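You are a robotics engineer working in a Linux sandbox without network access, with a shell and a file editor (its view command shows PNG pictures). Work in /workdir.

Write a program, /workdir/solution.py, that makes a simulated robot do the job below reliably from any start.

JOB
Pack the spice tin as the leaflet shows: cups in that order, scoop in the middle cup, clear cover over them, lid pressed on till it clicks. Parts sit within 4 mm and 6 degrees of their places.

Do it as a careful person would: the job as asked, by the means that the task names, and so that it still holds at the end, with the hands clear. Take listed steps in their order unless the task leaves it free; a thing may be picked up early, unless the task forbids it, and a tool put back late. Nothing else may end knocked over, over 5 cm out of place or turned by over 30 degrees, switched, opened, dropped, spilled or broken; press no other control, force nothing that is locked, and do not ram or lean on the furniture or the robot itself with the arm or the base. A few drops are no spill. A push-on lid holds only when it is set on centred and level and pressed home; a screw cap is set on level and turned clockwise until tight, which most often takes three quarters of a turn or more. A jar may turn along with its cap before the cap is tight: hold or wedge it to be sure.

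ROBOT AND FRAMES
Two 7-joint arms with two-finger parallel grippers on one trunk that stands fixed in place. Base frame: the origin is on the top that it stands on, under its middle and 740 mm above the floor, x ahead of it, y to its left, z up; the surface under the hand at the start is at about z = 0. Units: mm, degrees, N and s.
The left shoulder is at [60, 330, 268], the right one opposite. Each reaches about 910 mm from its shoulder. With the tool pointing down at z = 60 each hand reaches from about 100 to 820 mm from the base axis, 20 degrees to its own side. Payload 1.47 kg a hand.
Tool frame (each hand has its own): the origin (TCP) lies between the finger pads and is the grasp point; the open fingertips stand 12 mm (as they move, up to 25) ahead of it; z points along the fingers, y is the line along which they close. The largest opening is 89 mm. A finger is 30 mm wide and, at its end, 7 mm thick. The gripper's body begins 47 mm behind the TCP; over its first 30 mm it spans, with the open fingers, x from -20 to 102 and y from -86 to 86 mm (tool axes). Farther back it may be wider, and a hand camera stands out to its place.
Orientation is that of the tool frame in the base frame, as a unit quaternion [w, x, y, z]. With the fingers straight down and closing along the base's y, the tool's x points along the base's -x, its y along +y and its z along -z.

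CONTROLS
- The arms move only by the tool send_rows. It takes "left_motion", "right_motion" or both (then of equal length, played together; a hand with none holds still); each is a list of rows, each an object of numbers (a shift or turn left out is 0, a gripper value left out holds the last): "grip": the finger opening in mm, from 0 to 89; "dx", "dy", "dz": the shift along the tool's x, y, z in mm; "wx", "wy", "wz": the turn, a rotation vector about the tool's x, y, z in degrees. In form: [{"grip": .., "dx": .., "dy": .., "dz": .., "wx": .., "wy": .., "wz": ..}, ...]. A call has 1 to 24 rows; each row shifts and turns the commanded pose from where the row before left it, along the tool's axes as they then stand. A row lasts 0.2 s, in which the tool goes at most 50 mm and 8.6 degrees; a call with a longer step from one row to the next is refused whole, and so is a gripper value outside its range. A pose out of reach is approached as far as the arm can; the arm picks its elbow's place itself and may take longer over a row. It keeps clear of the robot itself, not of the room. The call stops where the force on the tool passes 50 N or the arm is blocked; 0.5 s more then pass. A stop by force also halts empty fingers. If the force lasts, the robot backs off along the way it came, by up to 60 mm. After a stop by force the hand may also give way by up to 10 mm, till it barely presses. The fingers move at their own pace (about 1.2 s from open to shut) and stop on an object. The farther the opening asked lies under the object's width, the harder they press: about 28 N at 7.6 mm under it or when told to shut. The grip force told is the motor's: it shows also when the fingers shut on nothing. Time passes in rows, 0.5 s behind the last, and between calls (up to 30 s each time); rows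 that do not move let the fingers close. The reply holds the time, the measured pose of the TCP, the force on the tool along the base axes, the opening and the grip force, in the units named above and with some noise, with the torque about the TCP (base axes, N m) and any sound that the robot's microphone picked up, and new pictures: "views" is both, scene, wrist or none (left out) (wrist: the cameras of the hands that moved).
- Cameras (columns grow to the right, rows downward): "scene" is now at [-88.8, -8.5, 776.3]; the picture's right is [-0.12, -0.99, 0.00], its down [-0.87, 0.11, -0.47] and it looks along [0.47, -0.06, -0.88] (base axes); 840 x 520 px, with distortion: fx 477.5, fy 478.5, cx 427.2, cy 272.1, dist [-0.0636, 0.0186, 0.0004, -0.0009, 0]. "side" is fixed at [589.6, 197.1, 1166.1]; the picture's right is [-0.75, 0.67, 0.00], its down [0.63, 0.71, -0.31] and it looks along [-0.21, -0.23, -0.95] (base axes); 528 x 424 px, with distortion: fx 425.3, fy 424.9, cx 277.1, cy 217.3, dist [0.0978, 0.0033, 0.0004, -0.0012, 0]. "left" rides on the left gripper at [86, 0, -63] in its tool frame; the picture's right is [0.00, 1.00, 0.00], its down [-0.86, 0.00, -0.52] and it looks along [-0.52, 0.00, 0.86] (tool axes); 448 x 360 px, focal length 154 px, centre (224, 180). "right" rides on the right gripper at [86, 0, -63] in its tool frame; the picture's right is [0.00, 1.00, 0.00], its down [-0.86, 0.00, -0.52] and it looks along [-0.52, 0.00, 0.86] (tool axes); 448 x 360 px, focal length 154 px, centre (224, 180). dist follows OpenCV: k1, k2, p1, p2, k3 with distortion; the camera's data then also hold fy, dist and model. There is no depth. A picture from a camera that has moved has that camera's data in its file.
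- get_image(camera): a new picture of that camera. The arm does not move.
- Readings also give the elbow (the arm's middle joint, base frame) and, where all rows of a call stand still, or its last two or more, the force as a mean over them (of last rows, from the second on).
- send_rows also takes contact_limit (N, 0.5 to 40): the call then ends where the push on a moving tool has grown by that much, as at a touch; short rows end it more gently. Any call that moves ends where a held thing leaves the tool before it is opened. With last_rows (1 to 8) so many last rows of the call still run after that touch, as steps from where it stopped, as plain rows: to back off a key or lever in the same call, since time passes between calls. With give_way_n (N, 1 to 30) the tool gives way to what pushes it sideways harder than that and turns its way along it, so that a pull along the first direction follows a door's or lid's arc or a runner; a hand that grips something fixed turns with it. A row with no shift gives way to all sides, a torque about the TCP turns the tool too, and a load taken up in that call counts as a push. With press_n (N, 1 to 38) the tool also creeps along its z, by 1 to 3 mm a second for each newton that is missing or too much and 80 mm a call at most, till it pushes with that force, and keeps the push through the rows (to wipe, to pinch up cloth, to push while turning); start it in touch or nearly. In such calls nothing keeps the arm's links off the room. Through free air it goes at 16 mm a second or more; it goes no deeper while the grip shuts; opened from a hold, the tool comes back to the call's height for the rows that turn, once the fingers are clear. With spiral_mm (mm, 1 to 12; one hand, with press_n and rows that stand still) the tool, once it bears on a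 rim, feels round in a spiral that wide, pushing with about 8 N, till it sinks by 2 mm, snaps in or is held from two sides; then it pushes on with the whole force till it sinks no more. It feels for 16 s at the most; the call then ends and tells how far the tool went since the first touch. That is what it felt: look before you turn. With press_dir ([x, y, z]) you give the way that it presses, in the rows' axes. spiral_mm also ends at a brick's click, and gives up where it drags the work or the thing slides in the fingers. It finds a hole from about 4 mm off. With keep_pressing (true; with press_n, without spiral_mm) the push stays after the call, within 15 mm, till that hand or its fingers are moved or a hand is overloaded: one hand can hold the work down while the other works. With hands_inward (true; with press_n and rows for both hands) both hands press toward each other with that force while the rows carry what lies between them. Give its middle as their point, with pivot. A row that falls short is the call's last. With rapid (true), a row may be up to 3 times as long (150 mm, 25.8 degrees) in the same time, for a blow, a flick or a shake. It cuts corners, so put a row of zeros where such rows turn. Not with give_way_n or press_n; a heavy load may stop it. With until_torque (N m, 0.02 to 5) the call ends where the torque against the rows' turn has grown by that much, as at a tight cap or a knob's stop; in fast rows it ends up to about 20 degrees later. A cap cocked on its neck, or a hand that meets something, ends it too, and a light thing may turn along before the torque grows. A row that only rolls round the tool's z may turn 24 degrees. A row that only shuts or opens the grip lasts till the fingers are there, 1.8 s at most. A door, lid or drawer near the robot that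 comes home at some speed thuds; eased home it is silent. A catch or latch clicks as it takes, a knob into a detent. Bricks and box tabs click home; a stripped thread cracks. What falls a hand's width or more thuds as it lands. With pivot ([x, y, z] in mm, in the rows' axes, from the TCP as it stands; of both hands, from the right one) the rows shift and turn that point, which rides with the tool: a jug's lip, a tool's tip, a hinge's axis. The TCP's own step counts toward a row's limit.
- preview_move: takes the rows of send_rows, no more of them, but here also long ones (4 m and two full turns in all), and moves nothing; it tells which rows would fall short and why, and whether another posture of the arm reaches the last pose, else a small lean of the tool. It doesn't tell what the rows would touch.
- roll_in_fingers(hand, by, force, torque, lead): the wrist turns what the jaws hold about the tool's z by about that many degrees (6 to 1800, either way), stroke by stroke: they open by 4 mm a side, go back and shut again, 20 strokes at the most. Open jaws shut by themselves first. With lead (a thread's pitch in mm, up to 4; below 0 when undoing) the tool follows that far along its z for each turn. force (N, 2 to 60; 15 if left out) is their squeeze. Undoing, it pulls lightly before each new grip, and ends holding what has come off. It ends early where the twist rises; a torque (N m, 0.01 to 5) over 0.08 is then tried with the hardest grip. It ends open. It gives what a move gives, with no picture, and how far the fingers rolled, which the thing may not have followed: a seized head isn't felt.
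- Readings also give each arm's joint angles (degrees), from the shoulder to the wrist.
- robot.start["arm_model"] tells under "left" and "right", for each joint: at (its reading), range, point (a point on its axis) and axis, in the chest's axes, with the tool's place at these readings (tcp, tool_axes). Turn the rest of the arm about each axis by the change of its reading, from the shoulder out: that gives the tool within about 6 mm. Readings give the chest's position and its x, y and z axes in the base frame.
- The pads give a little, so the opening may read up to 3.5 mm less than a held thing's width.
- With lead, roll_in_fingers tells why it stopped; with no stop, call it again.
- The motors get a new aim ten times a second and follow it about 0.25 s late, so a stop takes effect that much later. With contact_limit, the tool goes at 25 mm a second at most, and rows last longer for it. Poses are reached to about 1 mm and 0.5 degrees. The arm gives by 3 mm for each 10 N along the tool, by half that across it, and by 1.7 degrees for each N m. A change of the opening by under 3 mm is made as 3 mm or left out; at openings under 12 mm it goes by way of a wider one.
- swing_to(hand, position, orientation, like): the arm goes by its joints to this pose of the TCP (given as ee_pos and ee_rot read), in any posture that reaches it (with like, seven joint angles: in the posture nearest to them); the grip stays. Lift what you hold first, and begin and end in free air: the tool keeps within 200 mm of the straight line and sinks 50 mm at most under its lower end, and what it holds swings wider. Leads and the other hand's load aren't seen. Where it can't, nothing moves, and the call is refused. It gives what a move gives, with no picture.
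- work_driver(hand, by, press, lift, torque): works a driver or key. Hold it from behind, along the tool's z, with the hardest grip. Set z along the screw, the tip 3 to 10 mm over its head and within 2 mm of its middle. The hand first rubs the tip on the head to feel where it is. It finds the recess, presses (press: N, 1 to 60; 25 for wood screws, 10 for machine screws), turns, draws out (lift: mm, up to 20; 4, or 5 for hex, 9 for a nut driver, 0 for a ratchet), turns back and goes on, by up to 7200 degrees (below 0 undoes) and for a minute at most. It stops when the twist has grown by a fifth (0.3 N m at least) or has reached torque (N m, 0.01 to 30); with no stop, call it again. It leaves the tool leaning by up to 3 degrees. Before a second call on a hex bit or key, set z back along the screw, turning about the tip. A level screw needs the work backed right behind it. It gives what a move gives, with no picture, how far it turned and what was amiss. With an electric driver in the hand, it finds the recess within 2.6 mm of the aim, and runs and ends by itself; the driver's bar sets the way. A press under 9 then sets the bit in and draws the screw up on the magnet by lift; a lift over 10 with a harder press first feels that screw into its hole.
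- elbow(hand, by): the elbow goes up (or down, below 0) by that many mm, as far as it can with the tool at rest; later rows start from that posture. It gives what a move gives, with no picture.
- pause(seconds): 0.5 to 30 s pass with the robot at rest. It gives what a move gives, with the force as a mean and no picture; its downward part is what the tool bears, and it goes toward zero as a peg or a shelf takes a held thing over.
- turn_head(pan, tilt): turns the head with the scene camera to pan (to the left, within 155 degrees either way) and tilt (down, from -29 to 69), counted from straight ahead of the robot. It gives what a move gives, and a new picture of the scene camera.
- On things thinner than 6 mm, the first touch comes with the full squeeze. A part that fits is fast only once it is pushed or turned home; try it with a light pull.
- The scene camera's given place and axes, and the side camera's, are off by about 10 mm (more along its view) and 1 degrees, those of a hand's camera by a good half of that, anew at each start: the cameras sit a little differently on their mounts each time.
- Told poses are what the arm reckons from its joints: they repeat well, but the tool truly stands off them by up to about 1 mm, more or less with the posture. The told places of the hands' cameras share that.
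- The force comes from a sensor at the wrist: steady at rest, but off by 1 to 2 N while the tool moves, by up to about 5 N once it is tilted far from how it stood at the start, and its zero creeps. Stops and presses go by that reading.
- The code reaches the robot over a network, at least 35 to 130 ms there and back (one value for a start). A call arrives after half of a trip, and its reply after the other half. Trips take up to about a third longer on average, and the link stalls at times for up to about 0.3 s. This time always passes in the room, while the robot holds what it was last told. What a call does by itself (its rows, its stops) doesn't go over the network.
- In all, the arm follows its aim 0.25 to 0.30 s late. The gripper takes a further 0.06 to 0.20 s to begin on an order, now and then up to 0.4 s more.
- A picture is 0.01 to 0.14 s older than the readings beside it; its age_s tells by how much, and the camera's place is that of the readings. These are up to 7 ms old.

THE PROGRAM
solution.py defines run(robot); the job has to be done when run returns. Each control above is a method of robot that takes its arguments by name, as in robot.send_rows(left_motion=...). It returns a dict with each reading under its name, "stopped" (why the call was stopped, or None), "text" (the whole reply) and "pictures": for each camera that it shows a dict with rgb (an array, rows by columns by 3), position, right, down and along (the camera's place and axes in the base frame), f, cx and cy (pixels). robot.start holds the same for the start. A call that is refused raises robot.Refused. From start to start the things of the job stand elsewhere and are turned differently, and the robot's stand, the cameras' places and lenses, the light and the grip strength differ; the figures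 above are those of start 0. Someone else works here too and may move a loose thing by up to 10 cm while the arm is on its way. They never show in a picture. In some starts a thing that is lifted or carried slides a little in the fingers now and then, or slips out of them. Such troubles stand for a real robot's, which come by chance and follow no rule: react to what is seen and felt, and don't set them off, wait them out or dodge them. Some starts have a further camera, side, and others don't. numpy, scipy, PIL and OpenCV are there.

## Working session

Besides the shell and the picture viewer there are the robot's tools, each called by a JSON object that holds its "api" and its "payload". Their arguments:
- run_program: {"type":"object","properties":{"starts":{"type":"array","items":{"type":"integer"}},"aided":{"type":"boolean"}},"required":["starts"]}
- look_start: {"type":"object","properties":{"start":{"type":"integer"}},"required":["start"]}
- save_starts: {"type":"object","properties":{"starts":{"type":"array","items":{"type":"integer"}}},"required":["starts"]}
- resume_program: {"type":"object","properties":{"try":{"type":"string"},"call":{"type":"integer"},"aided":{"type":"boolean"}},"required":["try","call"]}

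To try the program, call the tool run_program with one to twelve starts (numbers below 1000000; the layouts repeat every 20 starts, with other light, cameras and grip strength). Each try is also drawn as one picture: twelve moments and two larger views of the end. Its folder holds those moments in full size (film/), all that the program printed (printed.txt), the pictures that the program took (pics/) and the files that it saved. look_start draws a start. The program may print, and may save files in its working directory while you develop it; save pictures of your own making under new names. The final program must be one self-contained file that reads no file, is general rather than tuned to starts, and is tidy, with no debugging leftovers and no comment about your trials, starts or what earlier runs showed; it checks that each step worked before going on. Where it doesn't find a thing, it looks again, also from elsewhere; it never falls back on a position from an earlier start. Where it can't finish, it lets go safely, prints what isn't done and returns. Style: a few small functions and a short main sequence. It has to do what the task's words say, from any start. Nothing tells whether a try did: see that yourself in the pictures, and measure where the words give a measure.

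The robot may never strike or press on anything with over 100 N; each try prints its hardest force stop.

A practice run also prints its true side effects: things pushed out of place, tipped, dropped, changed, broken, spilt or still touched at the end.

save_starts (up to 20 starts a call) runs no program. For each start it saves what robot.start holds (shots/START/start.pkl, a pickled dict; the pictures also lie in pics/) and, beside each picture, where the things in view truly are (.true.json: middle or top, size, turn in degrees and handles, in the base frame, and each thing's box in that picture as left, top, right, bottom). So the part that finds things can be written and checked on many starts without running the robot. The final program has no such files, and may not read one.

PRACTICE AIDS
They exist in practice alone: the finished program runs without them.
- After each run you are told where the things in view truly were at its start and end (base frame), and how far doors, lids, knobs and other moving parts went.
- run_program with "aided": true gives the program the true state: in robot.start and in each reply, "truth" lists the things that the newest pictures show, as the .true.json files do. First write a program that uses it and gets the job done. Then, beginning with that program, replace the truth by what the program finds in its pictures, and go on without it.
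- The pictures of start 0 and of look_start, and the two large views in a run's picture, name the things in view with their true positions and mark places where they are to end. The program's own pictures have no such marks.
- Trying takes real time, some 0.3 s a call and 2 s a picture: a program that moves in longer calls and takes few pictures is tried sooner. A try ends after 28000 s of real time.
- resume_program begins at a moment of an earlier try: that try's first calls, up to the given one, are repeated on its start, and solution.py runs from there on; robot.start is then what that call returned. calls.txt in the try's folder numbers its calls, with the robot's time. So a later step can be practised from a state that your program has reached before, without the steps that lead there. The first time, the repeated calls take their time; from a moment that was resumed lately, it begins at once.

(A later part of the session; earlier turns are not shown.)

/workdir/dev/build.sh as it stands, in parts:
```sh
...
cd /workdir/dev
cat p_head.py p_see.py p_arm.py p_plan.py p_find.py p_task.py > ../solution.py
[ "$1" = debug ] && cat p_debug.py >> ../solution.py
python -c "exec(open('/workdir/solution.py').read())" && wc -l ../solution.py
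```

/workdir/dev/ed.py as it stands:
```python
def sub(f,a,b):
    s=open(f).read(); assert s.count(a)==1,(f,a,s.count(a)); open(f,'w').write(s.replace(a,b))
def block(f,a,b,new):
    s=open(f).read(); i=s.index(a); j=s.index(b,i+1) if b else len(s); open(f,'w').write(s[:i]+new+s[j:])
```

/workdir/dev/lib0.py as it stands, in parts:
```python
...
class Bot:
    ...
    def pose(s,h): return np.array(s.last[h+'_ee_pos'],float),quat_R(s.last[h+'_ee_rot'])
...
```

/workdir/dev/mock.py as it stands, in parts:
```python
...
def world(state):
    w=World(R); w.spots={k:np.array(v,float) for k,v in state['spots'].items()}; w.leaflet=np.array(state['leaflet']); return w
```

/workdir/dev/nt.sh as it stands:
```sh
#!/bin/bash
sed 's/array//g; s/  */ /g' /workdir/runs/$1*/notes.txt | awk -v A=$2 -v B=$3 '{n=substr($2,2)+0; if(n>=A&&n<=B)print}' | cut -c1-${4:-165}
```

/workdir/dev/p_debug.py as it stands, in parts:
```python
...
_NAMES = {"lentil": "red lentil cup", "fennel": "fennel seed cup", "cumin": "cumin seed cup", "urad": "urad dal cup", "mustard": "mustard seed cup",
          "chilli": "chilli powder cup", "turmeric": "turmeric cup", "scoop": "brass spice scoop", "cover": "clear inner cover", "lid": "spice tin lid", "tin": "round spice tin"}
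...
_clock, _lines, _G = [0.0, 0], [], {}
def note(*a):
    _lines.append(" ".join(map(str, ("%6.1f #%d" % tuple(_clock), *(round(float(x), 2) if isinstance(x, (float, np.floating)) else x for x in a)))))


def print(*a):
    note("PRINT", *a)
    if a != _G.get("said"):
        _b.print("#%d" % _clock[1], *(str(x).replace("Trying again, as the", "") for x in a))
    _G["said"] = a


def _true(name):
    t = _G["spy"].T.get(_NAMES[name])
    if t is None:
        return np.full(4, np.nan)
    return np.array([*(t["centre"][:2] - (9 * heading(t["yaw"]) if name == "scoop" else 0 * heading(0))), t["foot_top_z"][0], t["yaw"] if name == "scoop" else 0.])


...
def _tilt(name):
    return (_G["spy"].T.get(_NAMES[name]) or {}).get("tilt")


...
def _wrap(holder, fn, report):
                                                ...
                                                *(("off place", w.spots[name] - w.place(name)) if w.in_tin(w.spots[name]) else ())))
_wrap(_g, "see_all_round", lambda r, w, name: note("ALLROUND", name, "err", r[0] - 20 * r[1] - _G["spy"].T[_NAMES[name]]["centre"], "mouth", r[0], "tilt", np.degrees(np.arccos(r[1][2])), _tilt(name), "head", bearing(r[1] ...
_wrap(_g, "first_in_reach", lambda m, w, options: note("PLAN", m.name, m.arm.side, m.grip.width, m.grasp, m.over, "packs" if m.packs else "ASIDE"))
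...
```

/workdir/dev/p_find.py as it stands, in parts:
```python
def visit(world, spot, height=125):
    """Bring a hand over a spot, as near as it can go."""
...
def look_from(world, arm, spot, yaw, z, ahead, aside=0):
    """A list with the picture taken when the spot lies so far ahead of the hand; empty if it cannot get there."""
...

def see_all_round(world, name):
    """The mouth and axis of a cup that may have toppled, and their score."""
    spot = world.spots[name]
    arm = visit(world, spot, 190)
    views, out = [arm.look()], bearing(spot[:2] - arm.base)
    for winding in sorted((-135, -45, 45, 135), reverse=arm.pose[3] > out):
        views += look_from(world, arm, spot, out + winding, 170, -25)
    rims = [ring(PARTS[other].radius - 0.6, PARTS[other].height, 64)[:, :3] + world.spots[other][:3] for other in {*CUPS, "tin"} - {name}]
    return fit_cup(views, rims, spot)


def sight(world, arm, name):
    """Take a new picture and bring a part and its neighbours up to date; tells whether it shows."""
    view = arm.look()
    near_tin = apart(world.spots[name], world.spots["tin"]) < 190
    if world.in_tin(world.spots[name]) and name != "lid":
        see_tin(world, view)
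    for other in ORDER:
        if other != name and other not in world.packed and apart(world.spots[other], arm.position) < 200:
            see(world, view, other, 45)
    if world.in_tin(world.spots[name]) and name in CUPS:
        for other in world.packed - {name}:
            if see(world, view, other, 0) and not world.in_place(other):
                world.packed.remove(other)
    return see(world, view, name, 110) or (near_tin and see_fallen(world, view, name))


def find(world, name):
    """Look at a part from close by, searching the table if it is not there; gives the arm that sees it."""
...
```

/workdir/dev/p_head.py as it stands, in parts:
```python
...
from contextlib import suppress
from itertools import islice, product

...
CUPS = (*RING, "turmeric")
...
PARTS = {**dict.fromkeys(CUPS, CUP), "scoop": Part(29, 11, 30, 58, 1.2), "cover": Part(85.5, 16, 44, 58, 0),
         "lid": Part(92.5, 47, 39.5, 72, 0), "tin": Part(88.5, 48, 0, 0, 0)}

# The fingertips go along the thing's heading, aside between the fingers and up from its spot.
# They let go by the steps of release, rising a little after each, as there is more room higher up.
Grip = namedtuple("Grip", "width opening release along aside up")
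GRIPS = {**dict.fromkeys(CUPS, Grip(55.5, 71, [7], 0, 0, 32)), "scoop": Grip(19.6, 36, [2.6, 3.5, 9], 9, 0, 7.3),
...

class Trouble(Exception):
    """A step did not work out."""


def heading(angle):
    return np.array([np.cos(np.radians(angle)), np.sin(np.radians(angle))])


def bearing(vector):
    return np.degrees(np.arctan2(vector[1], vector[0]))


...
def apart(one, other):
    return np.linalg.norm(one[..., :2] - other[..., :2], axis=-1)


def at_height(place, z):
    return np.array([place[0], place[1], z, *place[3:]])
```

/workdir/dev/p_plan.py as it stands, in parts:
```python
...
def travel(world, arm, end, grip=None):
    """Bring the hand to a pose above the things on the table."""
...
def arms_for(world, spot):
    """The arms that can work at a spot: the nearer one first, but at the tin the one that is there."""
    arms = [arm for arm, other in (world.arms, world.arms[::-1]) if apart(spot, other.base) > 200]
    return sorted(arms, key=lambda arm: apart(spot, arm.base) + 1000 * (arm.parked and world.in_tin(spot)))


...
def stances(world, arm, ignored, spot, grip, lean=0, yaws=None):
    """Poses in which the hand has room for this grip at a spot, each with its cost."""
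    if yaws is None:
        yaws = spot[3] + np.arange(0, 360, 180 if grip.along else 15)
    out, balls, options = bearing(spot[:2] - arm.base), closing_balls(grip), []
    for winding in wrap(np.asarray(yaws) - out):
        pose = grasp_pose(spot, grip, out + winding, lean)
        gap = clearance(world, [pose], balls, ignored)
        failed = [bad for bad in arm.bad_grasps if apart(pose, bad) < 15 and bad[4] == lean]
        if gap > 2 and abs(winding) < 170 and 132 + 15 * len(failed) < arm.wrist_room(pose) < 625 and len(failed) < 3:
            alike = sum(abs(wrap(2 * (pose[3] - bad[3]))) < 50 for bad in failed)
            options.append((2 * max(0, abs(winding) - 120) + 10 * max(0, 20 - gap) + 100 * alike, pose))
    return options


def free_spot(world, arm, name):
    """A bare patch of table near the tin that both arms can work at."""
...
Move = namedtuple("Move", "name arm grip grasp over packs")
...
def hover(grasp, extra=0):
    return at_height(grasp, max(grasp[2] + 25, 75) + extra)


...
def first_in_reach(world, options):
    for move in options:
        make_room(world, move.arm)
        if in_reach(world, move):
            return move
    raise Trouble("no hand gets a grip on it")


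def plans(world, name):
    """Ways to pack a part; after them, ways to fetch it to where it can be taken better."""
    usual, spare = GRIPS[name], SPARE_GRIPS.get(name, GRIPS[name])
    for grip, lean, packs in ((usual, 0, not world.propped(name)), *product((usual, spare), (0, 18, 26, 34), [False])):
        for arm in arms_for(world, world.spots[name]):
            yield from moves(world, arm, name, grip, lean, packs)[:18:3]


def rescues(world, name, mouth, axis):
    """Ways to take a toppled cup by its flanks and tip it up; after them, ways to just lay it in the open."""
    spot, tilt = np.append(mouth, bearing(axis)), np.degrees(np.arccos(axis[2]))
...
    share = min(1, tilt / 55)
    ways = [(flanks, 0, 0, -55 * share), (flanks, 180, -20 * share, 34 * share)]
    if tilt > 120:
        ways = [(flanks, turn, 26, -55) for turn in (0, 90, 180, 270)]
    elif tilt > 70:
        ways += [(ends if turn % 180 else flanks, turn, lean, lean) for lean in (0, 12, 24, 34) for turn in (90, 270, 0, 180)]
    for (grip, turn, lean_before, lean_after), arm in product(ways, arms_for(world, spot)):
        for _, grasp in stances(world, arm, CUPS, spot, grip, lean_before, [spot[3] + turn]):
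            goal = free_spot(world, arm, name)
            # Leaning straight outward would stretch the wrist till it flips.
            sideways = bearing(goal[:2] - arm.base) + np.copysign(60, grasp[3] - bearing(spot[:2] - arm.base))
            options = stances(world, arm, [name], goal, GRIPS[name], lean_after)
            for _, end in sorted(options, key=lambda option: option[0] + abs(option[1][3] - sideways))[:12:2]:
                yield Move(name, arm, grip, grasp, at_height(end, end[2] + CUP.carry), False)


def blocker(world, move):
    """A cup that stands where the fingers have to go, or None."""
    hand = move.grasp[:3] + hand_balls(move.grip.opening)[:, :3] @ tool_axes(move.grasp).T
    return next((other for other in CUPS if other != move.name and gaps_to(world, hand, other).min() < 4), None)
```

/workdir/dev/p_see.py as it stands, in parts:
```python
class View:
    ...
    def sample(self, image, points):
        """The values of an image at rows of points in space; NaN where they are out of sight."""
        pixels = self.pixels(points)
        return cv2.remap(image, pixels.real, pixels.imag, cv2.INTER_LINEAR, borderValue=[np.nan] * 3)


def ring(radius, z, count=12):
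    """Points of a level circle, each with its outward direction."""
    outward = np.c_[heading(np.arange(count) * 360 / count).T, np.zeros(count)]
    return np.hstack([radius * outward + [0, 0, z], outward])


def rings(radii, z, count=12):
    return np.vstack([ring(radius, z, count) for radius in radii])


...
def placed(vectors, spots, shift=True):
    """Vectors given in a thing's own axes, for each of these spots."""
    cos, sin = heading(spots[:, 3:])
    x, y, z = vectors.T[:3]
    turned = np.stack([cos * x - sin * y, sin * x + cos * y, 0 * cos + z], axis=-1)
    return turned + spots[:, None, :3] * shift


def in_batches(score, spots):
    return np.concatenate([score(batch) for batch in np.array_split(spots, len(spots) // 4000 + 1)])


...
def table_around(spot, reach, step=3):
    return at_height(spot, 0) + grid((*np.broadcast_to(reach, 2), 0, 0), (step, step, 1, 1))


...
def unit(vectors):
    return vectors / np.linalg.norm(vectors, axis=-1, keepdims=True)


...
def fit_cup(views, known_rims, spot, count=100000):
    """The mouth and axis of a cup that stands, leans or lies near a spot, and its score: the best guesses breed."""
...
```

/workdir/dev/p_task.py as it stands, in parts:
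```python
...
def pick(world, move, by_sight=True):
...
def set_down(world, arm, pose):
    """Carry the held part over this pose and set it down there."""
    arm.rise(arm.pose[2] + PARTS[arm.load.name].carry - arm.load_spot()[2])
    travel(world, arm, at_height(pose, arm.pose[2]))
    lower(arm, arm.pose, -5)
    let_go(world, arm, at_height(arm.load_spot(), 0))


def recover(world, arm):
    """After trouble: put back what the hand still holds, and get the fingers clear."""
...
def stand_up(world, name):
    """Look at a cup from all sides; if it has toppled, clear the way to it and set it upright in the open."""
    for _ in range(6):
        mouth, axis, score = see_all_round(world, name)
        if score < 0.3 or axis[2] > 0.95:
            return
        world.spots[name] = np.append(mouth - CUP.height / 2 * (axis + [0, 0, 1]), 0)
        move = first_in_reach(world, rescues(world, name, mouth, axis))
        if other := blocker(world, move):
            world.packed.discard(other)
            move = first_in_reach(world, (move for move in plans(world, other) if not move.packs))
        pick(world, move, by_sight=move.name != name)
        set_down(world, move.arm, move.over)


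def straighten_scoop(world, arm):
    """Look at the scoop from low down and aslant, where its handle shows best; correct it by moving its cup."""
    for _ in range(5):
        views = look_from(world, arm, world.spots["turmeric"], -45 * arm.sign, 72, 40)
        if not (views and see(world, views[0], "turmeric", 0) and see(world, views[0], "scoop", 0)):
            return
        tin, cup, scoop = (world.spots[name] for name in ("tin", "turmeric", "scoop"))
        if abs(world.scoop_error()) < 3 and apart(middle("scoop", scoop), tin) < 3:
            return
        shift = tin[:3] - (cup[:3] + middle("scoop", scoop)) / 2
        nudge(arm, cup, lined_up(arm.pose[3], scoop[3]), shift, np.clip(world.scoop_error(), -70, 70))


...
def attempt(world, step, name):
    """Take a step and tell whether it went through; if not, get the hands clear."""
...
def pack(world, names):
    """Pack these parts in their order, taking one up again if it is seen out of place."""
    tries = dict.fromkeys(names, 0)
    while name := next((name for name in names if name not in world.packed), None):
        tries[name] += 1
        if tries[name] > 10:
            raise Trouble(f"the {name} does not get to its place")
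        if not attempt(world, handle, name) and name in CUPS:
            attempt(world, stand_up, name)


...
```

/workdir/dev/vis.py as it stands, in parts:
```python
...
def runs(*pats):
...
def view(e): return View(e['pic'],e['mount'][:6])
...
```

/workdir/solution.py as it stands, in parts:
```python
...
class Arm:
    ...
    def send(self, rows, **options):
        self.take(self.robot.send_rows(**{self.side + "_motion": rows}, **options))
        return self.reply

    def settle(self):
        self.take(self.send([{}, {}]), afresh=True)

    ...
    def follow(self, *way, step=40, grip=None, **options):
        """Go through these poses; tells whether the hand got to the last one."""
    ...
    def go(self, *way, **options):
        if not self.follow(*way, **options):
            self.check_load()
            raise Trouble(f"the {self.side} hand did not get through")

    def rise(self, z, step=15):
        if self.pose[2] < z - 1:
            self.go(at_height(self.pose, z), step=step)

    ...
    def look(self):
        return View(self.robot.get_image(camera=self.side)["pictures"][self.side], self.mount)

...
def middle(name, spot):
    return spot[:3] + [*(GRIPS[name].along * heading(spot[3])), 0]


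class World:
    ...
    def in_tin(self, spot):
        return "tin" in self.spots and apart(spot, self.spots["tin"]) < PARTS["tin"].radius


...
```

```bash
cd /workdir/dev; cat mkres.py; echo ------; cut -c1-200 x_res.py | head -40; echo -----; cat inject.py; echo ----; cat x_late.py; grep -n "" ../runs/056_start116/calls.txt | sed -n '468,476p' | cut -c1-110;  grep -n "" ../runs/056_start122/calls.txt | sed -n '217,224p' | cut -c1-110
```

```text
# mkres.py run:call ... -> x_res.py (world state for resume_program)
from vis import *
out={}
for a in sys.argv[1:]:
    r,c=a.split(':'); c=int(c)
    for b,L in runs(r):
        e=[e for e in L if e['call']>c][0]
        mounts={cam:[x['used'].tolist() for x in L if x['cam']==cam and x['call']<=e['call']][-1] for cam in('left','right')}
        for cam in mounts:
            later=[x['used'].tolist() for x in L if x['cam']==cam and x['used'].any()]
            if later: mounts[cam]=later[-1]
        lf=e['T']['leaflet']; yaw=lf['yaw']+90
        t=float([l.split()[1] for l in open('/workdir/runs/%s/calls.txt'%b) if l.split()[0]==str(c)][0])
        out[t]=dict(spots={k:v.tolist() for k,v in e['spots'].items()},mounts=mounts,leaflet=[*(np.array(lf['centre'][:2])-FRONT*heading(yaw)).tolist(),0,yaw] if (FRONT:=103) else 0)
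open('/workdir/dev/x_res.py','w').write('''

_STATES = %r


def _run(robot):
    robot.start["arm_model"] = {"left": {"point": [[60, 330, 0]]}, "right": {"point": [[60, -330, 0]]}}
    state = _STATES[min(_STATES, key=lambda t: abs(t - robot.start["t"]))]
    world = World(robot)
    world.spots, world.leaflet = {k: np.array(v) for k, v in state["spots"].items()}, np.array(state["leaflet"])
    world.packed = {name for name in ORDER[:-1] if world.in_place(name)}
    for arm in world.arms:
        arm.mount = np.array(state["mounts"][arm.side])
        arm.parked = apart(arm.pose, arm.rest) < 20
    resumed(world)
'''%out)
print({t:s['leaflet'] for t,s in out.items()})
------


_STATES = {529.1: {'spots': {'tin': [340.7047906180387, 48.935898046297034, 0.0, 0.0], 'lentil': [369.20979061803877, -1.3955626713081837, 4.0, 0.0], 'fennel': [312.59479061803876, -0.7905626713081881


def _run(robot):
    robot.start["arm_model"] = {"left": {"point": [[60, 330, 0]]}, "right": {"point": [[60, -330, 0]]}}
    state = _STATES[min(_STATES, key=lambda t: abs(t - robot.start["t"]))]
    world = World(robot)
    world.spots, world.leaflet = {k: np.array(v) for k, v in state["spots"].items()}, np.array(state["leaflet"])
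    world.packed = {name for name in ORDER[:-1] if world.in_place(name)}
    for arm in world.arms:
        arm.mount = np.array(state["mounts"][arm.side])
        arm.parked = apart(arm.pose, arm.rest) < 20
    resumed(world)
-----


_travel0, _rng = travel, None


class _Done(Exception):
    pass


def _drop(world, arm, end):
    way = next(routes(world, arm, arm.pose, end, arm.width, arm.load.name))
    poses = between([arm.pose, *way], 30, 6.5)
    near = [k for k, p in enumerate(poses) if apart(p, world.spots["tin"]) < NEAR] or [0]
    k = max(near[_rng.integers(len(near))] - 1, 0)
    first = max(k - 12, 0)
    if first:
        arm.go(*poses[:first], step=31)
    rows = arm.rows(poses[first:k + 2])
    rows[k - first]["grip"] = arm.width + 10.
    arm.send(rows)
    arm.grip(arm.load.grip.width - 12)
    arm.settle()
    arm.look()
    name = arm.load.name
    _b.print("DROP", name, "at r %.0f" % apart(poses[k], world.spots["tin"]), "-> r %.0f" % apart(_true(name), _true("tin")), "away %.0f" % apart(_true(name), arm.position),
             "z", _G["spy"].T[_NAMES[name]]["centre"][2], "tilt", _tilt(name))


def travel(world, arm, end, grip=None):
    global _rng
    if _rng is None:
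        _rng = np.random.default_rng(int(abs(world.robot.start["left_ee_pos"][0]) * 1000 + abs(world.robot.start["right_ee_pos"][1]) * 10))
        _G["first"], _G["drops"] = _rng.integers(7), 0
    if arm.load and arm.load.name in DROPPED and ORDER.index(arm.load.name) >= _G["first"] and world.in_tin(end) and _G["drops"] < MOST and _rng.random() < CHANCE:
        _G["drops"] += 1
        _drop(world, arm, end)
        after_drop(world, arm)
        arm.check_load()
    return _travel0(world, arm, end, grip)


def after_drop(world, arm):
    pass


NEAR = 135
----


DROPPED, MOST, CHANCE = ("scoop", "cover", "lid"), 99, 1
_COUNT = {"scoop": 0, "cover": 3, "lid": 4}


def travel(world, arm, end, grip=None):
    global _rng
    if _rng is None:
        _rng = np.random.default_rng(int(abs(world.robot.start["left_ee_pos"][0]) * 1000 + abs(world.robot.start["right_ee_pos"][1]) * 10))
    if arm.load and _COUNT.get(arm.load.name) and world.in_tin(end):
        _COUNT[arm.load.name] -= 1
        _drop(world, arm, end)
        arm.check_load()
    return _travel0(world, arm, end, grip)


def resumed(world):
    for names in (["scoop"], ["cover", "lid"]):
        try:
            pack(world, names)
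        except Trouble as trouble:
            print("Giving up", trouble)
            world.packed.add(names[0])


NEAR = 190
468:468 597.8 s send_rows
469:469 598.8 s send_rows
470:470 599.8 s send_rows
471:471 601.1 s send_rows
472:472 601.2 s preview_move
473:473 602.4 s send_rows
474:474 602.4 s get_image
475:475 603.7 s send_rows
476:476 603.7 s preview_move
217:217 261.3 s send_rows
218:218 262.3 s send_rows
219:219 263.5 s send_rows
220:220 264.6 s send_rows
221:221 264.7 s preview_move
222:222 266.3 s send_rows
223:223 266.4 s get_image
224:224 266.6 s preview_move
```

```bash
cd /workdir/dev; cat > e5.py <<'EOF'
from ed import *
open('p_see.py','a').write('''

SCOOP_BODY = np.vstack([ring(8.3, -4.6)[:, :3], ring(9.3, 4.6)[:, :3], [(x, y, 4.4) for x in range(13, 28, 2) for y in (-2, 0, 2)]])
SCOOP_RESTS = [(0, 0), (180, 0), *((90, roll) for roll in range(75, 286, 15))]


def fit_scoop(views, spots):
    """The middle of the bowl and the axes (handle first, mouth last) of a scoop that lies anyhow at one of these spots, and its score."""
    masks = [np.clip(view.shades @ np.float32([2.5, -1.25, 0]) - 0.6, 0, 1) for view in views]

    def brass(points):
        return np.mean([np.nan_to_num(view.sample(mask, points)).mean(axis=1) for view, mask in zip(views, masks)], axis=0)

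    spot = spots[in_batches(brass, placed(rings((3, 7), 7), spots)).argmax()]
    turns = Rotation.from_euler("ZYZ", [(yaw, *rest) for yaw in range(0, 360, 8) for rest in SCOOP_RESTS], degrees=True).as_matrix()
    bodies = SCOOP_BODY @ turns.transpose(0, 2, 1)
    middles = table_around(spot, 6, 1.2)[:, None, :3] + np.outer(10 - 4.5 * np.abs(turns[:, 2, 2]), [0, 0, 1])
    scores = np.array([brass(bodies + middle[:, None]) for middle in middles])
    place, turn = np.unravel_index(scores.argmax(), scores.shape)
    return middles[place, turn], turns[turn], scores.max()
''')
block('p_plan.py','def rescues(','def blocker(','''def cup_grips(mouth, axis):
    """How to take a toppled cup, each time with the hand's turn against it and its lean before and after.

    First come those that tip the cup up, then those that only lay it in the open.
    """
    flanks, ends = Grip(52, 65, [16], -4, 0, max(-6, 20 - mouth[2])), Grip(40, 49, [14], -20, 0, 0)
    tilt = np.degrees(np.arccos(axis[2]))
    if tilt > 120:
        return [(flanks, turn, 26, -55) for turn in (0, 90, 180, 270)]
    share = min(1, tilt / 55)
    carrying = [(ends if turn % 180 else flanks, turn, lean, lean) for lean in (0, 12, 24, 34) for turn in (90, 270, 0, 180)]
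    return [(flanks, 0, 0, -55 * share), (flanks, 180, -20 * share, 34 * share), *(carrying if tilt > 70 else [])]


def rescues(world, name, spot, grips):
    """Ways to take a part that has fallen over and set it down in the open at another lean."""
    for (grip, turn, lean_before, lean_after), arm in product(grips, arms_for(world, spot)):
        for _, grasp in stances(world, arm, [name, *CUPS], spot, grip, lean_before, [spot[3] + turn]):
            goal = free_spot(world, arm, name)
            # Leaning straight outward would stretch the wrist till it flips.
            sideways = bearing(goal[:2] - arm.base) + np.copysign(60, grasp[3] - bearing(spot[:2] - arm.base))
            options = stances(world, arm, [name], goal, GRIPS[name]._replace(along=0), lean_after)
            for _, end in sorted(options, key=lambda option: option[0] + abs(option[1][3] - sideways))[:12:2]:
                yield Move(name, arm, grip, grasp, at_height(end, end[2] + PARTS[name].carry), False)


def pokes(world, spot):
    """Ways to sweep shut fingers over the scoop's spot, if there is room from the side to which that is headed."""
    for turn, lean, arm in product((0, 90, 270, 180), (0, 18, 30), arms_for(world, spot)):
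        side = spot + [0, 0, 0, turn]
        for _, start in stances(world, arm, ["scoop"], side, POKE, lean, side[3] + np.array([90, 270])):
            yield Move("scoop", arm, POKE, start, start + [*(-POKE.along * heading(side[3])), PARTS["scoop"].carry, 0, 0], False)


''')
sub('p_head.py','''

class Trouble''','''POKE, UPTURNED = Grip(14, 14, [], 32, 0, 15), Grip(19, 40, [14], 0, 0, 4)


class Trouble''')
block('p_find.py','def see_all_round(','def sight(','''def views_all_round(world, spot, height):
    arm = visit(world, spot, height + 20)
    views, out = [arm.look()], bearing(spot[:2] - arm.base)
    for winding in sorted((-135, -45, 45, 135), reverse=arm.pose[3] > out):
        views += look_from(world, arm, spot, out + winding, height, -25)
    return views


''')
sub('p_task.py','''        mouth, axis, score = see_all_round(world, name)
''','''        rims = [ring(PARTS[other].radius - 0.6, PARTS[other].height, 64)[:, :3] + world.spots[other][:3] for other in {*CUPS, "tin"} - {name}]
        mouth, axis, score = fit_cup(views_all_round(world, world.spots[name], 170), rims, world.spots[name])
''')
sub('p_task.py','rescues(world, name, mouth, axis))','rescues(world, name, np.append(mouth, bearing(axis)), cup_grips(mouth, axis)))')
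sub('p_task.py','def straighten_scoop(','''def push_over(world, move):
    """Sweep the fingers along, rising as the rim that they push does."""
    travel(world, move.arm, hover(move.grasp, 35), grip=move.grip.opening)
    move.arm.go(move.grasp, step=5, contact_limit=5)
    halfway = at_height((move.grasp + move.over) / 2, move.grasp[2])
    move.arm.follow(halfway, at_height(move.over, move.grasp[2] + 8), step=2, contact_limit=5)
    move.arm.rise(110)


def turn_up(world, name):
    """Look at the scoop from all sides; roll it from its mouth onto its side, and push it from there onto its foot."""
    for _ in range(10):
        before, spots = world.spots[name], table_around(world.spots[name], 150, 2)
        bowl, axes, score = fit_scoop(views_all_round(world, before, 100), spots[~world.in_tin(spots)])
        if score < 0.5:
            return
        handle, mouth = axes[:, 0], axes[:, 2]
        world.spots[name] = spot = np.array([*bowl[:2], 0, bearing(handle if abs(mouth[2]) > 0.5 else mouth)])
        if apart(spot, before) > 60:
            continue
        if mouth[2] > 0.5:
            return
        if mouth[2] > -0.5:
            push_over(world, first_in_reach(world, pokes(world, spot)))
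        else:
            move = first_in_reach(world, rescues(world, name, spot, [(UPTURNED, 0, 20, -58), (UPTURNED, 180, -45, 34), (UPTURNED, 0, 34, -45)]))
            pick(world, move, by_sight=False)
            set_down(world, move.arm, move.over)


def straighten_scoop(''')
sub('p_task.py','''        if not attempt(world, handle, name) and name in CUPS:
            attempt(world, stand_up, name)
''','''        if not attempt(world, handle, name) and name not in ("cover", "lid"):
            attempt(world, stand_up if name in CUPS else turn_up, name)
''')
s=open('p_debug.py').read(); i=s.index('_wrap(_g, "see_all_round"'); j=s.index('\n',i)
s=s[:i]+'''_wrap(_g, "fit_cup", lambda r, views, rims, spot: note("ALLROUND", "mouth", r[0], "tilt", np.degrees(np.arccos(r[1][2])), "head", bearing(r[1]), "score", r[2], "truth", [(n, _tilt(n), _G["spy"].T[_NAMES[n]]["centre"]) for n in CUPS if _tilt(n) or apart(_true(n), r[0]) < 30]))
_wrap(_g, "fit_scoop", lambda r, views, spots: (lambda t: print("FIT n%d tilt %.0f/%s up %.1f off %.0f score %.2f" % (len(views), np.degrees(np.arccos(r[1][2, 2])), t["tilt"], r[1][2, 0], np.linalg.norm(r[0] + 9 * r[1][:, 0] - t["centre"]), r[2])))(_G["spy"].T[_NAMES["scoop"]]))'''+s[j:]
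open('p_debug.py','w').write(s)
EOF
python e5.py
cat > x_flip.py <<'EOF'


def resumed(world):
    rng = np.random.default_rng(int(world.robot.start["t"] * 10) + SEED)
    for k in range(ROUNDS):
        attempt(world, turn_up, "scoop")
        if k == ROUNDS - 1:
            break
        try:
            find(world, "scoop")
            move = first_in_reach(world, (m for m in plans(world, "scoop") if not m.packs))
            pick(world, move)
            arm = move.arm
            travel(world, arm, move.over)
            arm.follow(at_height(arm.pose, 100) + [0, 0, 0, rng.uniform(-30, 30), rng.uniform(-20, 20)])
            arm.send([{"dx": rng.uniform(-15, 15), "dy": rng.uniform(-15, 15), "grip": 34.}] * 2)
            arm.settle()
            recover(world, arm)
            arm.look()
            print("DROP", k, _tilt("scoop"), _G["spy"].T[_NAMES["scoop"]]["centre"])
        except Trouble as t:
            print("test trouble", t)
            for arm in world.arms:
                if not arm.parked:
                    recover(world, arm)


SEED, ROUNDS = 0, 7
EOF
python mkres.py 056_start116:471 056_start122:220 033_start69:448 033_start71:396 033_start75:432 033_start80:426 033_start70:520 >/dev/null; ./build.sh debug; cat x_res.py x_flip.py >> ../solution.py; cd ..; python -c "import solution"
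```

```text
1307 ../solution.py
```

{"api": "resume_program", "payload": {"try": "056_start116", "call": 471, "aided": true}}

```text
start 116: the program ran to its end; ended at 994 s after 313 calls; force stops 0; side effects: none; picture: runs/057_start116/film.png
truly, at the start (base frame, mm): round spice tin middle [341.0, 0.0, 24.0], turned -90.0 degrees; turmeric cup middle [83.0, -84.0, 20.0], turned 62.0 degrees; chilli powder cup middle [273.0, 200.0, 20.0], turned -20.0 degrees; mustard seed cup middle [369.0, -199.0, 20.0], turned -125.0 degrees; urad dal cup middle [159.0, 171.0, 20.0], turned -146.0 degrees; cumin seed cup middle [200.0, -108.0, 20.0], turned -172.0 degrees; fennel seed cup middle [409.0, 144.0, 20.0], turned 20.0 degrees; red lentil cup middle [59.0, 226.0, 20.0], turned 96.0 degrees; brass spice scoop middle [299.0, -300.0, 6.0], turned 116.0 degrees; clear inner cover middle [323.0, 485.0, 8.0], turned -22.0 degrees; spice tin lid middle [321.0, -454.0, 24.0], turned -74.0 degrees; leaflet middle [585.0, 61.0, 133.0], turned -86.0 degrees
truly, at the end (base frame, mm): round spice tin middle [341.0, 0.0, 24.0], turned -90.0 degrees; turmeric cup middle [343.0, 1.0, 24.0], turned 62.0 degrees; chilli powder cup middle [260.0, 216.0, 20.0], turned -29.0 degrees; mustard seed cup middle [373.0, 49.0, 24.0], turned -123.0 degrees; urad dal cup middle [313.0, 50.0, 24.0], turned -145.0 degrees; cumin seed cup middle [285.0, 1.0, 24.0], turned -173.0 degrees; fennel seed cup middle [313.0, -49.0, 24.0], turned 27.0 degrees; red lentil cup middle [371.0, -52.0, 24.0], turned 95.0 degrees; brass spice scoop middle [276.0, -116.0, 6.0], turned 164.0 degrees; clear inner cover middle [323.0, 485.0, 8.0], turned -22.0 degrees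; spice tin lid middle [321.0, -454.0, 24.0], turned -74.0 degrees; leaflet middle [585.0, 61.0, 133.0], turned -86.0 degrees
#15 FIT n5 tilt 0/0 up 0.0 off 2 score 0.85
#57 DROP 0 90 [266.0, -121.0, 8.0]
#72 FIT n5 tilt 90/90 up -0.3 off 2 score 0.59
#88 FIT n5 tilt 90/90 up -0.3 off 4 score 0.69
#110 FIT n5 tilt 90/0 up 0.0 off 5 score 0.87
#132 FIT n5 tilt 0/0 up 0.0 off 2 score 0.82
#145 test trouble the fingers have missed the scoop
#164 FIT n5 tilt 90/0 up -0.0 off 6 score 0.81
#185 FIT n5 tilt 0/0 up 0.0 off 1 score 0.80
#198 test trouble the fingers have missed the scoop
#216 FIT n5 tilt 0/0 up 0.0 off 2 score 0.79
#230 test trouble the fingers have missed the scoop
#248 FIT n5 tilt 0/0 up 0.0 off 2 score 0.81
#262 test trouble the fingers have missed the scoop
#280 FIT n5 tilt 0/0 up 0.0 off 1 score 0.79
#294 test trouble the fingers have missed the scoop
#312 FIT n5 tilt 0/0 up 0.0 off 1 score 0.79
#313 BAD len 2.5, fen 1.1, cum 1.8, ura 0.8, mus 3.3, chi 256.6 z-4, tur 2.2, sco 133.0 z-30 -106deg, cov 485.3 z-44, lid 454.4 z-40 turn 0
END t 994 cpu 15.2
```

```bash
cd /workdir; dev/nt.sh 057_start116 133 146 150 | grep -v "follow right \[ *250\|swung"; cd dev; cat > e6.py <<'EOF'
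from ed import *
block('p_see.py','SCOOP_BODY',None,'''# Patches of like size that make up the scoop's surface, each with its normal, from the middle of the bowl.
SCOOP_SKIN = np.vstack([*(ring(9.8, z, 16) for z in (-3, 3)),
                        *(ring(r, z, count) * [1, 1, 1, 0, 0, 0] + [0, 0, 0, 0, 0, 1] for r, count in ((3.5, 4), (8.2, 12)) for z in (-5.3, 5.3)),
                        [(x, y, 4.4, 0, 0, 1) for x in range(12, 28, 3) for y in (-2.4, 0, 2.4)]])
SCOOP_RESTS = [(0, 0), (180, 0), *((90, roll) for roll in range(75, 286, 15))]


def fit_scoop(views, spots):
    """The middle of the bowl and the axes (handle, side, mouth) of a scoop that lies anyhow at one of these spots.

    It is where it covers most brass and least else; the score tells by how many patches.
    """
    masks = [np.clip(view.shades @ np.float32([5, -2.5, 0]) - 2, -1, 1) for view in views]

    def brass(points, weights):
        return np.mean([(np.nan_to_num(view.sample(mask, points)) * weight).sum(axis=1) for view, mask, weight in zip(views, masks, weights)], axis=0)

    spot = spots[in_batches(lambda some: brass(placed(rings((3, 7), 7), some), np.ones(len(views))), spots).argmax()]
    turns = Rotation.from_euler("ZYZ", [(yaw, *rest) for yaw in range(0, 360, 8) for rest in SCOOP_RESTS], degrees=True).as_matrix()
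    skins, normals = (part @ turns.transpose(0, 2, 1) for part in np.hsplit(SCOOP_SKIN, 2))
    slants = [np.abs(normals @ unit(view.position - spot[:3])) for view in views]
    middles = table_around(spot, 6, 1.2)[:, None, :3] + np.outer(10 - 4.5 * np.abs(turns[:, 2, 2]), [0, 0, 1])
    scores = np.array([brass(skins + middle[:, None], slants) for middle in middles])
    place, turn = np.unravel_index(scores.argmax(), scores.shape)
    return middles[place, turn], turns[turn], scores.max()
''')
EOF
python e6.py; cat > s48.py <<'EOF'
from vis import *
import time
for b,L in runs(*sys.argv[1:]):
    G=[]
    for e in L:
        if e['cam'] not in('left','right'): continue
        z=e['state'][e['cam']+'_ee_pos'][2]
        if abs(z-132.3)<2: G.append([e])
        elif abs(z-100)<2 and G and e['call']-G[-1][-1]['call']<9: G[-1].append(e)
    for g in G:
        t=g[-1]['T']['scoop']; t0=time.time(); sp=table_around(g[0]['spots']['scoop'],150,2); sp=sp[apart(sp,g[0]['spots']['tin'])>88.5]
        bowl,ax,sc=fit_scoop([view(e) for e in g],sp)
        print(b[-3:],g[-1]['call'],len(g),'tilt %.0f/%s up %.1f yaw %.0f/%.0f off %.1f score %.1f  %.1fs'%(np.degrees(np.arccos(ax[2,2])),t['tilt'],ax[2,0],bearing(ax[:,0]),t['yaw'],np.linalg.norm(bowl+9*ax[:,0]-t['centre']),sc,time.time()-t0))
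EOF
python s48.py 057*
```

```text
 779.8 #133 follow right [ 257.8 -116.2 110. 178.8 0. ] miss [-0.1 -0.4 -0.1] 88.0
 781.5 #135 follow right [ 281.2 -116.7 137.3 163.8 0. ] miss [ 0.3 -0.2 0.3] 88.0
 781.5 #136 sight scoop True [ 280.5 -117.2 0. 158.2] err [ 0.1 -1.8 0. 0.2] tilt 0
 781.5 #137 PLAN scoop right 19.6 [ 280.5 -117.2 31. 68.2 0. ] [ 270. -150. 89. 75. 0.] ASIDE
 786.0 #139 follow right [ 280.5 -117.2 110. 68.2 0. ] miss [-0.3 0.5 -0.5] 62.0
 786.0 #140 sight scoop True [ 280.6 -117.1 0. 158.2] err [ 0.2 -1.7 0. 0.2] tilt 0
 787.5 #141 follow right [ 280.6 -117.1 75. 68.2 0. ] miss [ 0. -0.1 0.1] 62.0
 787.5 #142 sight scoop True [ 280.7 -116.7 0. 159.3] err [ 0.3 -1.3 0. 1.3] tilt 0
 788.8 #143 follow right [ 280.7 -116.7 75. 68.2 0. ] miss [0.1 0.3 0.2] 62.0
 791.4 #144 follow right [ 280.7 -116.7 31. 68.2 0. ] miss [ 0.1 -0.1 -0.1] 62.0
 793.7 #145 grip 7.6 12.4
 793.7 #145 PRINT test trouble the fingers have missed the scoop
116 15 5 tilt 0/0 up 0.0 yaw 120/119 off 1.6 score 39.6  1.3s
116 72 5 tilt 90/90 up -0.3 yaw 142/144 off 2.3 score 16.6  1.2s
116 88 5 tilt 90/90 up -0.3 yaw 142/144 off 2.3 score 22.0  1.3s
116 110 5 tilt 0/0 up 0.0 yaw 160/158 off 1.8 score 40.1  1.2s
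116 132 5 tilt 0/0 up 0.0 yaw 160/158 off 1.8 score 37.8  1.1s
116 164 5 tilt 0/0 up 0.0 yaw 168/165 off 1.8 score 35.7  1.1s
116 185 5 tilt 0/0 up 0.0 yaw 168/165 off 1.2 score 36.0  1.3s
116 216 5 tilt 0/0 up 0.0 yaw 168/165 off 2.1 score 36.3  1.1s
116 248 5 tilt 0/0 up 0.0 yaw 168/166 off 1.9 score 37.8  1.1s
116 280 5 tilt 0/0 up 0.0 yaw 168/165 off 1.5 score 36.6  1.3s
116 312 5 tilt 0/0 up 0.0 yaw 168/164 off 1.6 score 36.3  1.2s
```

```bash
cd /workdir; dev/nt.sh 057_start116 72 100 130 | grep -E "PLAN|TRUTH|FAILED|PRINT|follow.* [2-5][0-9]\.[0-9] "; cd dev; cat > e7.py <<'EOF'
from ed import *
block('p_head.py','# The fingertips go','class Trouble','''# The fingertips go along the thing's heading, aside between the fingers and up from its spot, at one of these turns.
# They let go by the steps of release, rising a little after each, as there is more room higher up.
Grip = namedtuple("Grip", "width opening release along aside up turns", defaults=[range(0, 360, 15)])
GRIPS = {**dict.fromkeys(CUPS, Grip(55.5, 71, [7], 0, 0, 32)), "scoop": Grip(19.6, 32, [2.6, 3.5, 9], 9, 0, 7.3, (0, 180)),
         "cover": Grip(17.2, 34, [10], 0, 0, 6.5), "lid": Grip(27.5, 44, [14], 0, 0, 32)}
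SPARE_GRIPS = {**dict.fromkeys(CUPS, Grip(7, 18, [10], 0, 25, 30)),
               "scoop": Grip(19.6, 48, [12], 0, 0, 6, (0, 22, 45, 135, 158, 180, 202, 225, 315, 338))}
FLIP, POKE, SHOVE = Grip(19, 36, [14], 0, 0, 4), Grip(14, 14, [], 32, 0, 15, (90, 270)), Grip(14, 14, [], 50, 0, 4, (90, 270))


''')
sub('p_plan.py','''        yaws = spot[3] + np.arange(0, 360, 180 if grip.along else 15)
''','''        yaws = spot[3] + np.array(grip.turns)
''')
sub('p_plan.py','GRIPS[name]._replace(along=0), lean_after)','GRIPS[name], lean_after, range(0, 360, 15))')
block('p_plan.py','def pokes(','def blocker(','''def sweeps(world, spot, grip):
    """Ways to push the scoop with shut fingers; if there is room, from the side to which this spot is headed."""
    for turn, lean, arm in product((0, 90, 270, 180), (0, 18, 30), arms_for(world, spot)):
        side = spot + [0, 0, 0, turn]
        for _, start in stances(world, arm, ["scoop"], side, grip, lean):
            yield Move("scoop", arm, grip, start, start + [*(-1.2 * grip.along * heading(side[3])), PARTS["scoop"].carry, 0, 0], False)


''')
block('p_task.py','def push_over(','def straighten_scoop(','''def sweep(world, move):
    """Move shut fingers along; at the end they rise, as the rim of a scoop that tips over does."""
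    travel(world, move.arm, hover(move.grasp, 35), grip=move.grip.opening)
    move.arm.go(move.grasp, step=5, contact_limit=5)
    halfway = at_height((move.grasp + move.over) / 2, move.grasp[2])
    move.arm.follow(halfway, at_height(move.over, move.grasp[2] + 5), step=2, contact_limit=5)
    move.arm.rise(110)


def turn_up(world, name):
    """Look at the scoop from all sides; roll it from its mouth to its side, poke it onto its foot, shove it into the open."""
    for _ in range(10):
        before, spots = world.spots[name], table_around(world.spots[name], 150, 2)
        bowl, axes, score = fit_scoop(views_all_round(world, before, 100), spots[~world.in_tin(spots)])
        if score < 8:
            return
        upright = round(axes[2, 2])
        world.spots[name] = spot = np.array([*bowl[:2], 0, bearing(axes[:, 0 if upright else 2])])
        if upright == 1 and any(plans(world, name)):
            return
        if apart(spot, before) < 60:
            flips = [(FLIP, 0, 20, -58), (FLIP, 180, -45, 34), (FLIP, 0, 34, -45)] if upright == -1 else []
            move = first_in_reach(world, chain(rescues(world, name, spot, flips), sweeps(world, spot, SHOVE if upright else POKE)))
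            if move.grip is FLIP:
                pick(world, move, by_sight=False)
                set_down(world, move.arm, move.over)
            else:
                sweep(world, move)


''')
sub('p_head.py','import islice, product','import chain, islice, product')
EOF
python e7.py; sed -i 's/SEED, ROUNDS = 0, 7/SEED, ROUNDS = 1, 10/' x_flip.py; ./build.sh debug; cat x_res.py x_flip.py >> ../solution.py; cd ..; python -c "import solution"
```

```text
 692.7 #72 PRINT FIT n5 tilt 90/90 up -0.3 off 2 score 0.59
 709.6 #88 PRINT FIT n5 tilt 90/90 up -0.3 off 4 score 0.69
 709.6 #89 PLAN scoop right 14 [ 255.5 -154.7 40. -38. 0. ] [ 275.2 -129.5 98. -38. 0. ] ASIDE
 726.8 #94 TRUTH moved brass spice scoop [266.0, -121.0, 8.0] [272.0, -112.0, 6.0] 144.0 158.0
1315 ../solution.py
```

{"api": "resume_program", "payload": {"try": "033_start69", "call": 448, "aided": true}}

```text
start 69: the program ran to its end; ended at 3112 s after 1613 calls; force stops 0; side effects: none; picture: runs/058_start69/film.png
truly, at the start (base frame, mm): round spice tin middle [340.0, 50.0, 24.0], turned -90.0 degrees; turmeric cup middle [426.0, 199.0, 20.0], turned -13.0 degrees; chilli powder cup middle [197.0, 453.0, 20.0], turned -116.0 degrees; mustard seed cup middle [425.0, -161.0, 20.0], turned -137.0 degrees; urad dal cup middle [103.0, 76.0, 20.0], turned -132.0 degrees; cumin seed cup middle [189.0, -30.0, 20.0], turned -137.0 degrees; fennel seed cup middle [287.0, -124.0, 20.0], turned 17.0 degrees; red lentil cup middle [234.0, 193.0, 20.0], turned 153.0 degrees; brass spice scoop middle [414.0, -81.0, 6.0], turned 126.0 degrees; clear inner cover middle [461.0, 408.0, 8.0], turned -151.0 degrees; spice tin lid middle [400.0, -348.0, 24.0], turned -80.0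 degrees; leaflet middle [639.0, 52.0, 133.0], turned -89.0 degrees
truly, at the end (base frame, mm): round spice tin middle [327.0, 67.0, 24.0], turned -103.0 degrees; turmeric cup middle [326.0, 65.0, 24.0], turned 10.0 degrees; chilli powder cup middle [382.0, 53.0, 24.0], turned 156.0 degrees; mustard seed cup middle [364.0, 110.0, 24.0], turned -150.0 degrees; urad dal cup middle [309.0, 119.0, 24.0], turned 160.0 degrees; cumin seed cup middle [270.0, 76.0, 24.0], turned -151.0 degrees; fennel seed cup middle [288.0, 23.0, 24.0], turned 3.0 degrees; red lentil cup middle [342.0, 11.0, 24.0], turned -175.0 degrees; brass spice scoop middle [223.0, 57.0, 6.0], turned 89.0 degrees; clear inner cover middle [461.0, 408.0, 8.0], turned -151.0 degrees; spice tin lid middle [400.0, -348.0, 24.0], turned -80.0 degrees; leaflet middle [639.0, 52.0, 133.0], turned -89.0 degrees
 score 17.64
#527 FIT n5 tilt 0/0 up 0.0 off 145 score 13.28
#532  right hand did not get through.
#549 test trouble no hand gets a grip on it
#567 FIT n5 tilt nan/0 up 0.0 off 2 score 30.57
#603 FIT n5 tilt 180/0 up -0.0 off 1 score 31.07
#632 FIT n5 tilt 0/0 up 0.0 off 2 score 18.68
#655 FIT n5 tilt 0/0 up 0.0 off 3 score 21.03
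#679 FIT n5 tilt 0/0 up 0.0 off 3 score 31.24
#714 DROP 3 0 [208.0, -39.0, 6.0]
#729 FIT n5 tilt 0/0 up 0.0 off 2 score 24.67
#769 DROP 4 180 [155.0, 83.0, 6.0]
#785 FIT n5 tilt 180/180 up -0.0 off 2 score 38.51
#806 FIT n5 tilt 180/180 up -0.0 off 1 score 34.52
#845 FIT n3 tilt 90/90 up 1.0 off 1 score 22.55
#861 FIT n3 tilt 0/0 up 0.0 off 1 score 33.12
#902 DROP 5 0 [166.0, 68.0, 6.0]
#911 FIT n3 tilt 0/0 up 0.0 off 1 score 41.81
#951 DROP 6 180 [202.0, 105.0, 6.0]
#966 FIT n5 tilt 180/180 up -0.0 off 1 score 38.78
#990 FIT n5 tilt 180/180 up -0.0 off 3 score 43.49
#1013 FIT n5 tilt 180/180 up -0.0 off 1 score 45.33
#1037 FIT n5 tilt 180/180 up -0.0 off 2 score 45.16
#1060 FIT n5 tilt 180/180 up -0.0 off 2 score 40.12
#1097 FIT n5 tilt 180/180 up -0.0 off 2 score 32.99
#1120 FIT n5 tilt 180/180 up -0.0 off 2 score 36.10
#1143 FIT n5 tilt 180/180 up -0.0 off 1 score 35.22
#1166 FIT n5 tilt 180/180 up -0.0 off 2 score 35.83
#1189 FIT n5 tilt 180/180 up -0.0 off 1 score 35.28
#1200 test trouble no hand gets a grip on it
#1218 FIT n5 tilt 180/180 up -0.0 off 2 score 36.37
#1241 FIT n5 tilt 180/180 up -0.0 off 1 score 34.30
#1264 FIT n5 tilt 90/180 up 1.0 off 153 score 32.47
#1280 FIT n5 tilt 90/180 up 0.7 off 10 score 16.60
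#1296 FIT n5 tilt 180/180 up -0.0 off 1 score 38.96
#1319 FIT n5 tilt 180/180 up -0.0 off 1 score 38.59
#1365 FIT n5 tilt 180/180 up -0.0 off 2 score 39.76
#1371  fingers meet something beside the scoop.
#1377 test trouble no hand gets a grip on it
#1395 FIT n5 tilt 180/180 up -0.0 off 1 score 38.51
#1417 FIT n5 tilt 180/180 up -0.0 off 2 score 41.85
#1440 FIT n5 tilt 180/180 up -0.0 off 2 score 39.34
#1463 FIT n5 tilt 180/180 up -0.0 off 2 score 37.70
#1486 FIT n5 tilt 180/180 up -0.0 off 2 score 28.86
#1510 FIT n5 tilt 180/180 up -0.0 off 1 score 26.86
#1533 FIT n5 tilt 180/180 up -0.0 off 1 score 26.01
#1556 FIT n5 tilt 180/180 up -0.0 off 1 score 30.84
#1580 FIT n5 tilt 180/180 up -0.0 off 2 score 27.65
#1604 FIT n5 tilt 180/180 up -0.0 off 2 score 30.19
#1613 BAD len 0.7, fen 4.2, cum 6.6, ura 5.1, mus 4.8, chi 1.4, tur 2.2, sco 104.5 z-30 -166deg, cov 366.4 z-44, lid 421.4 z-40 turn -16
END t 3112 cpu 90.1
```

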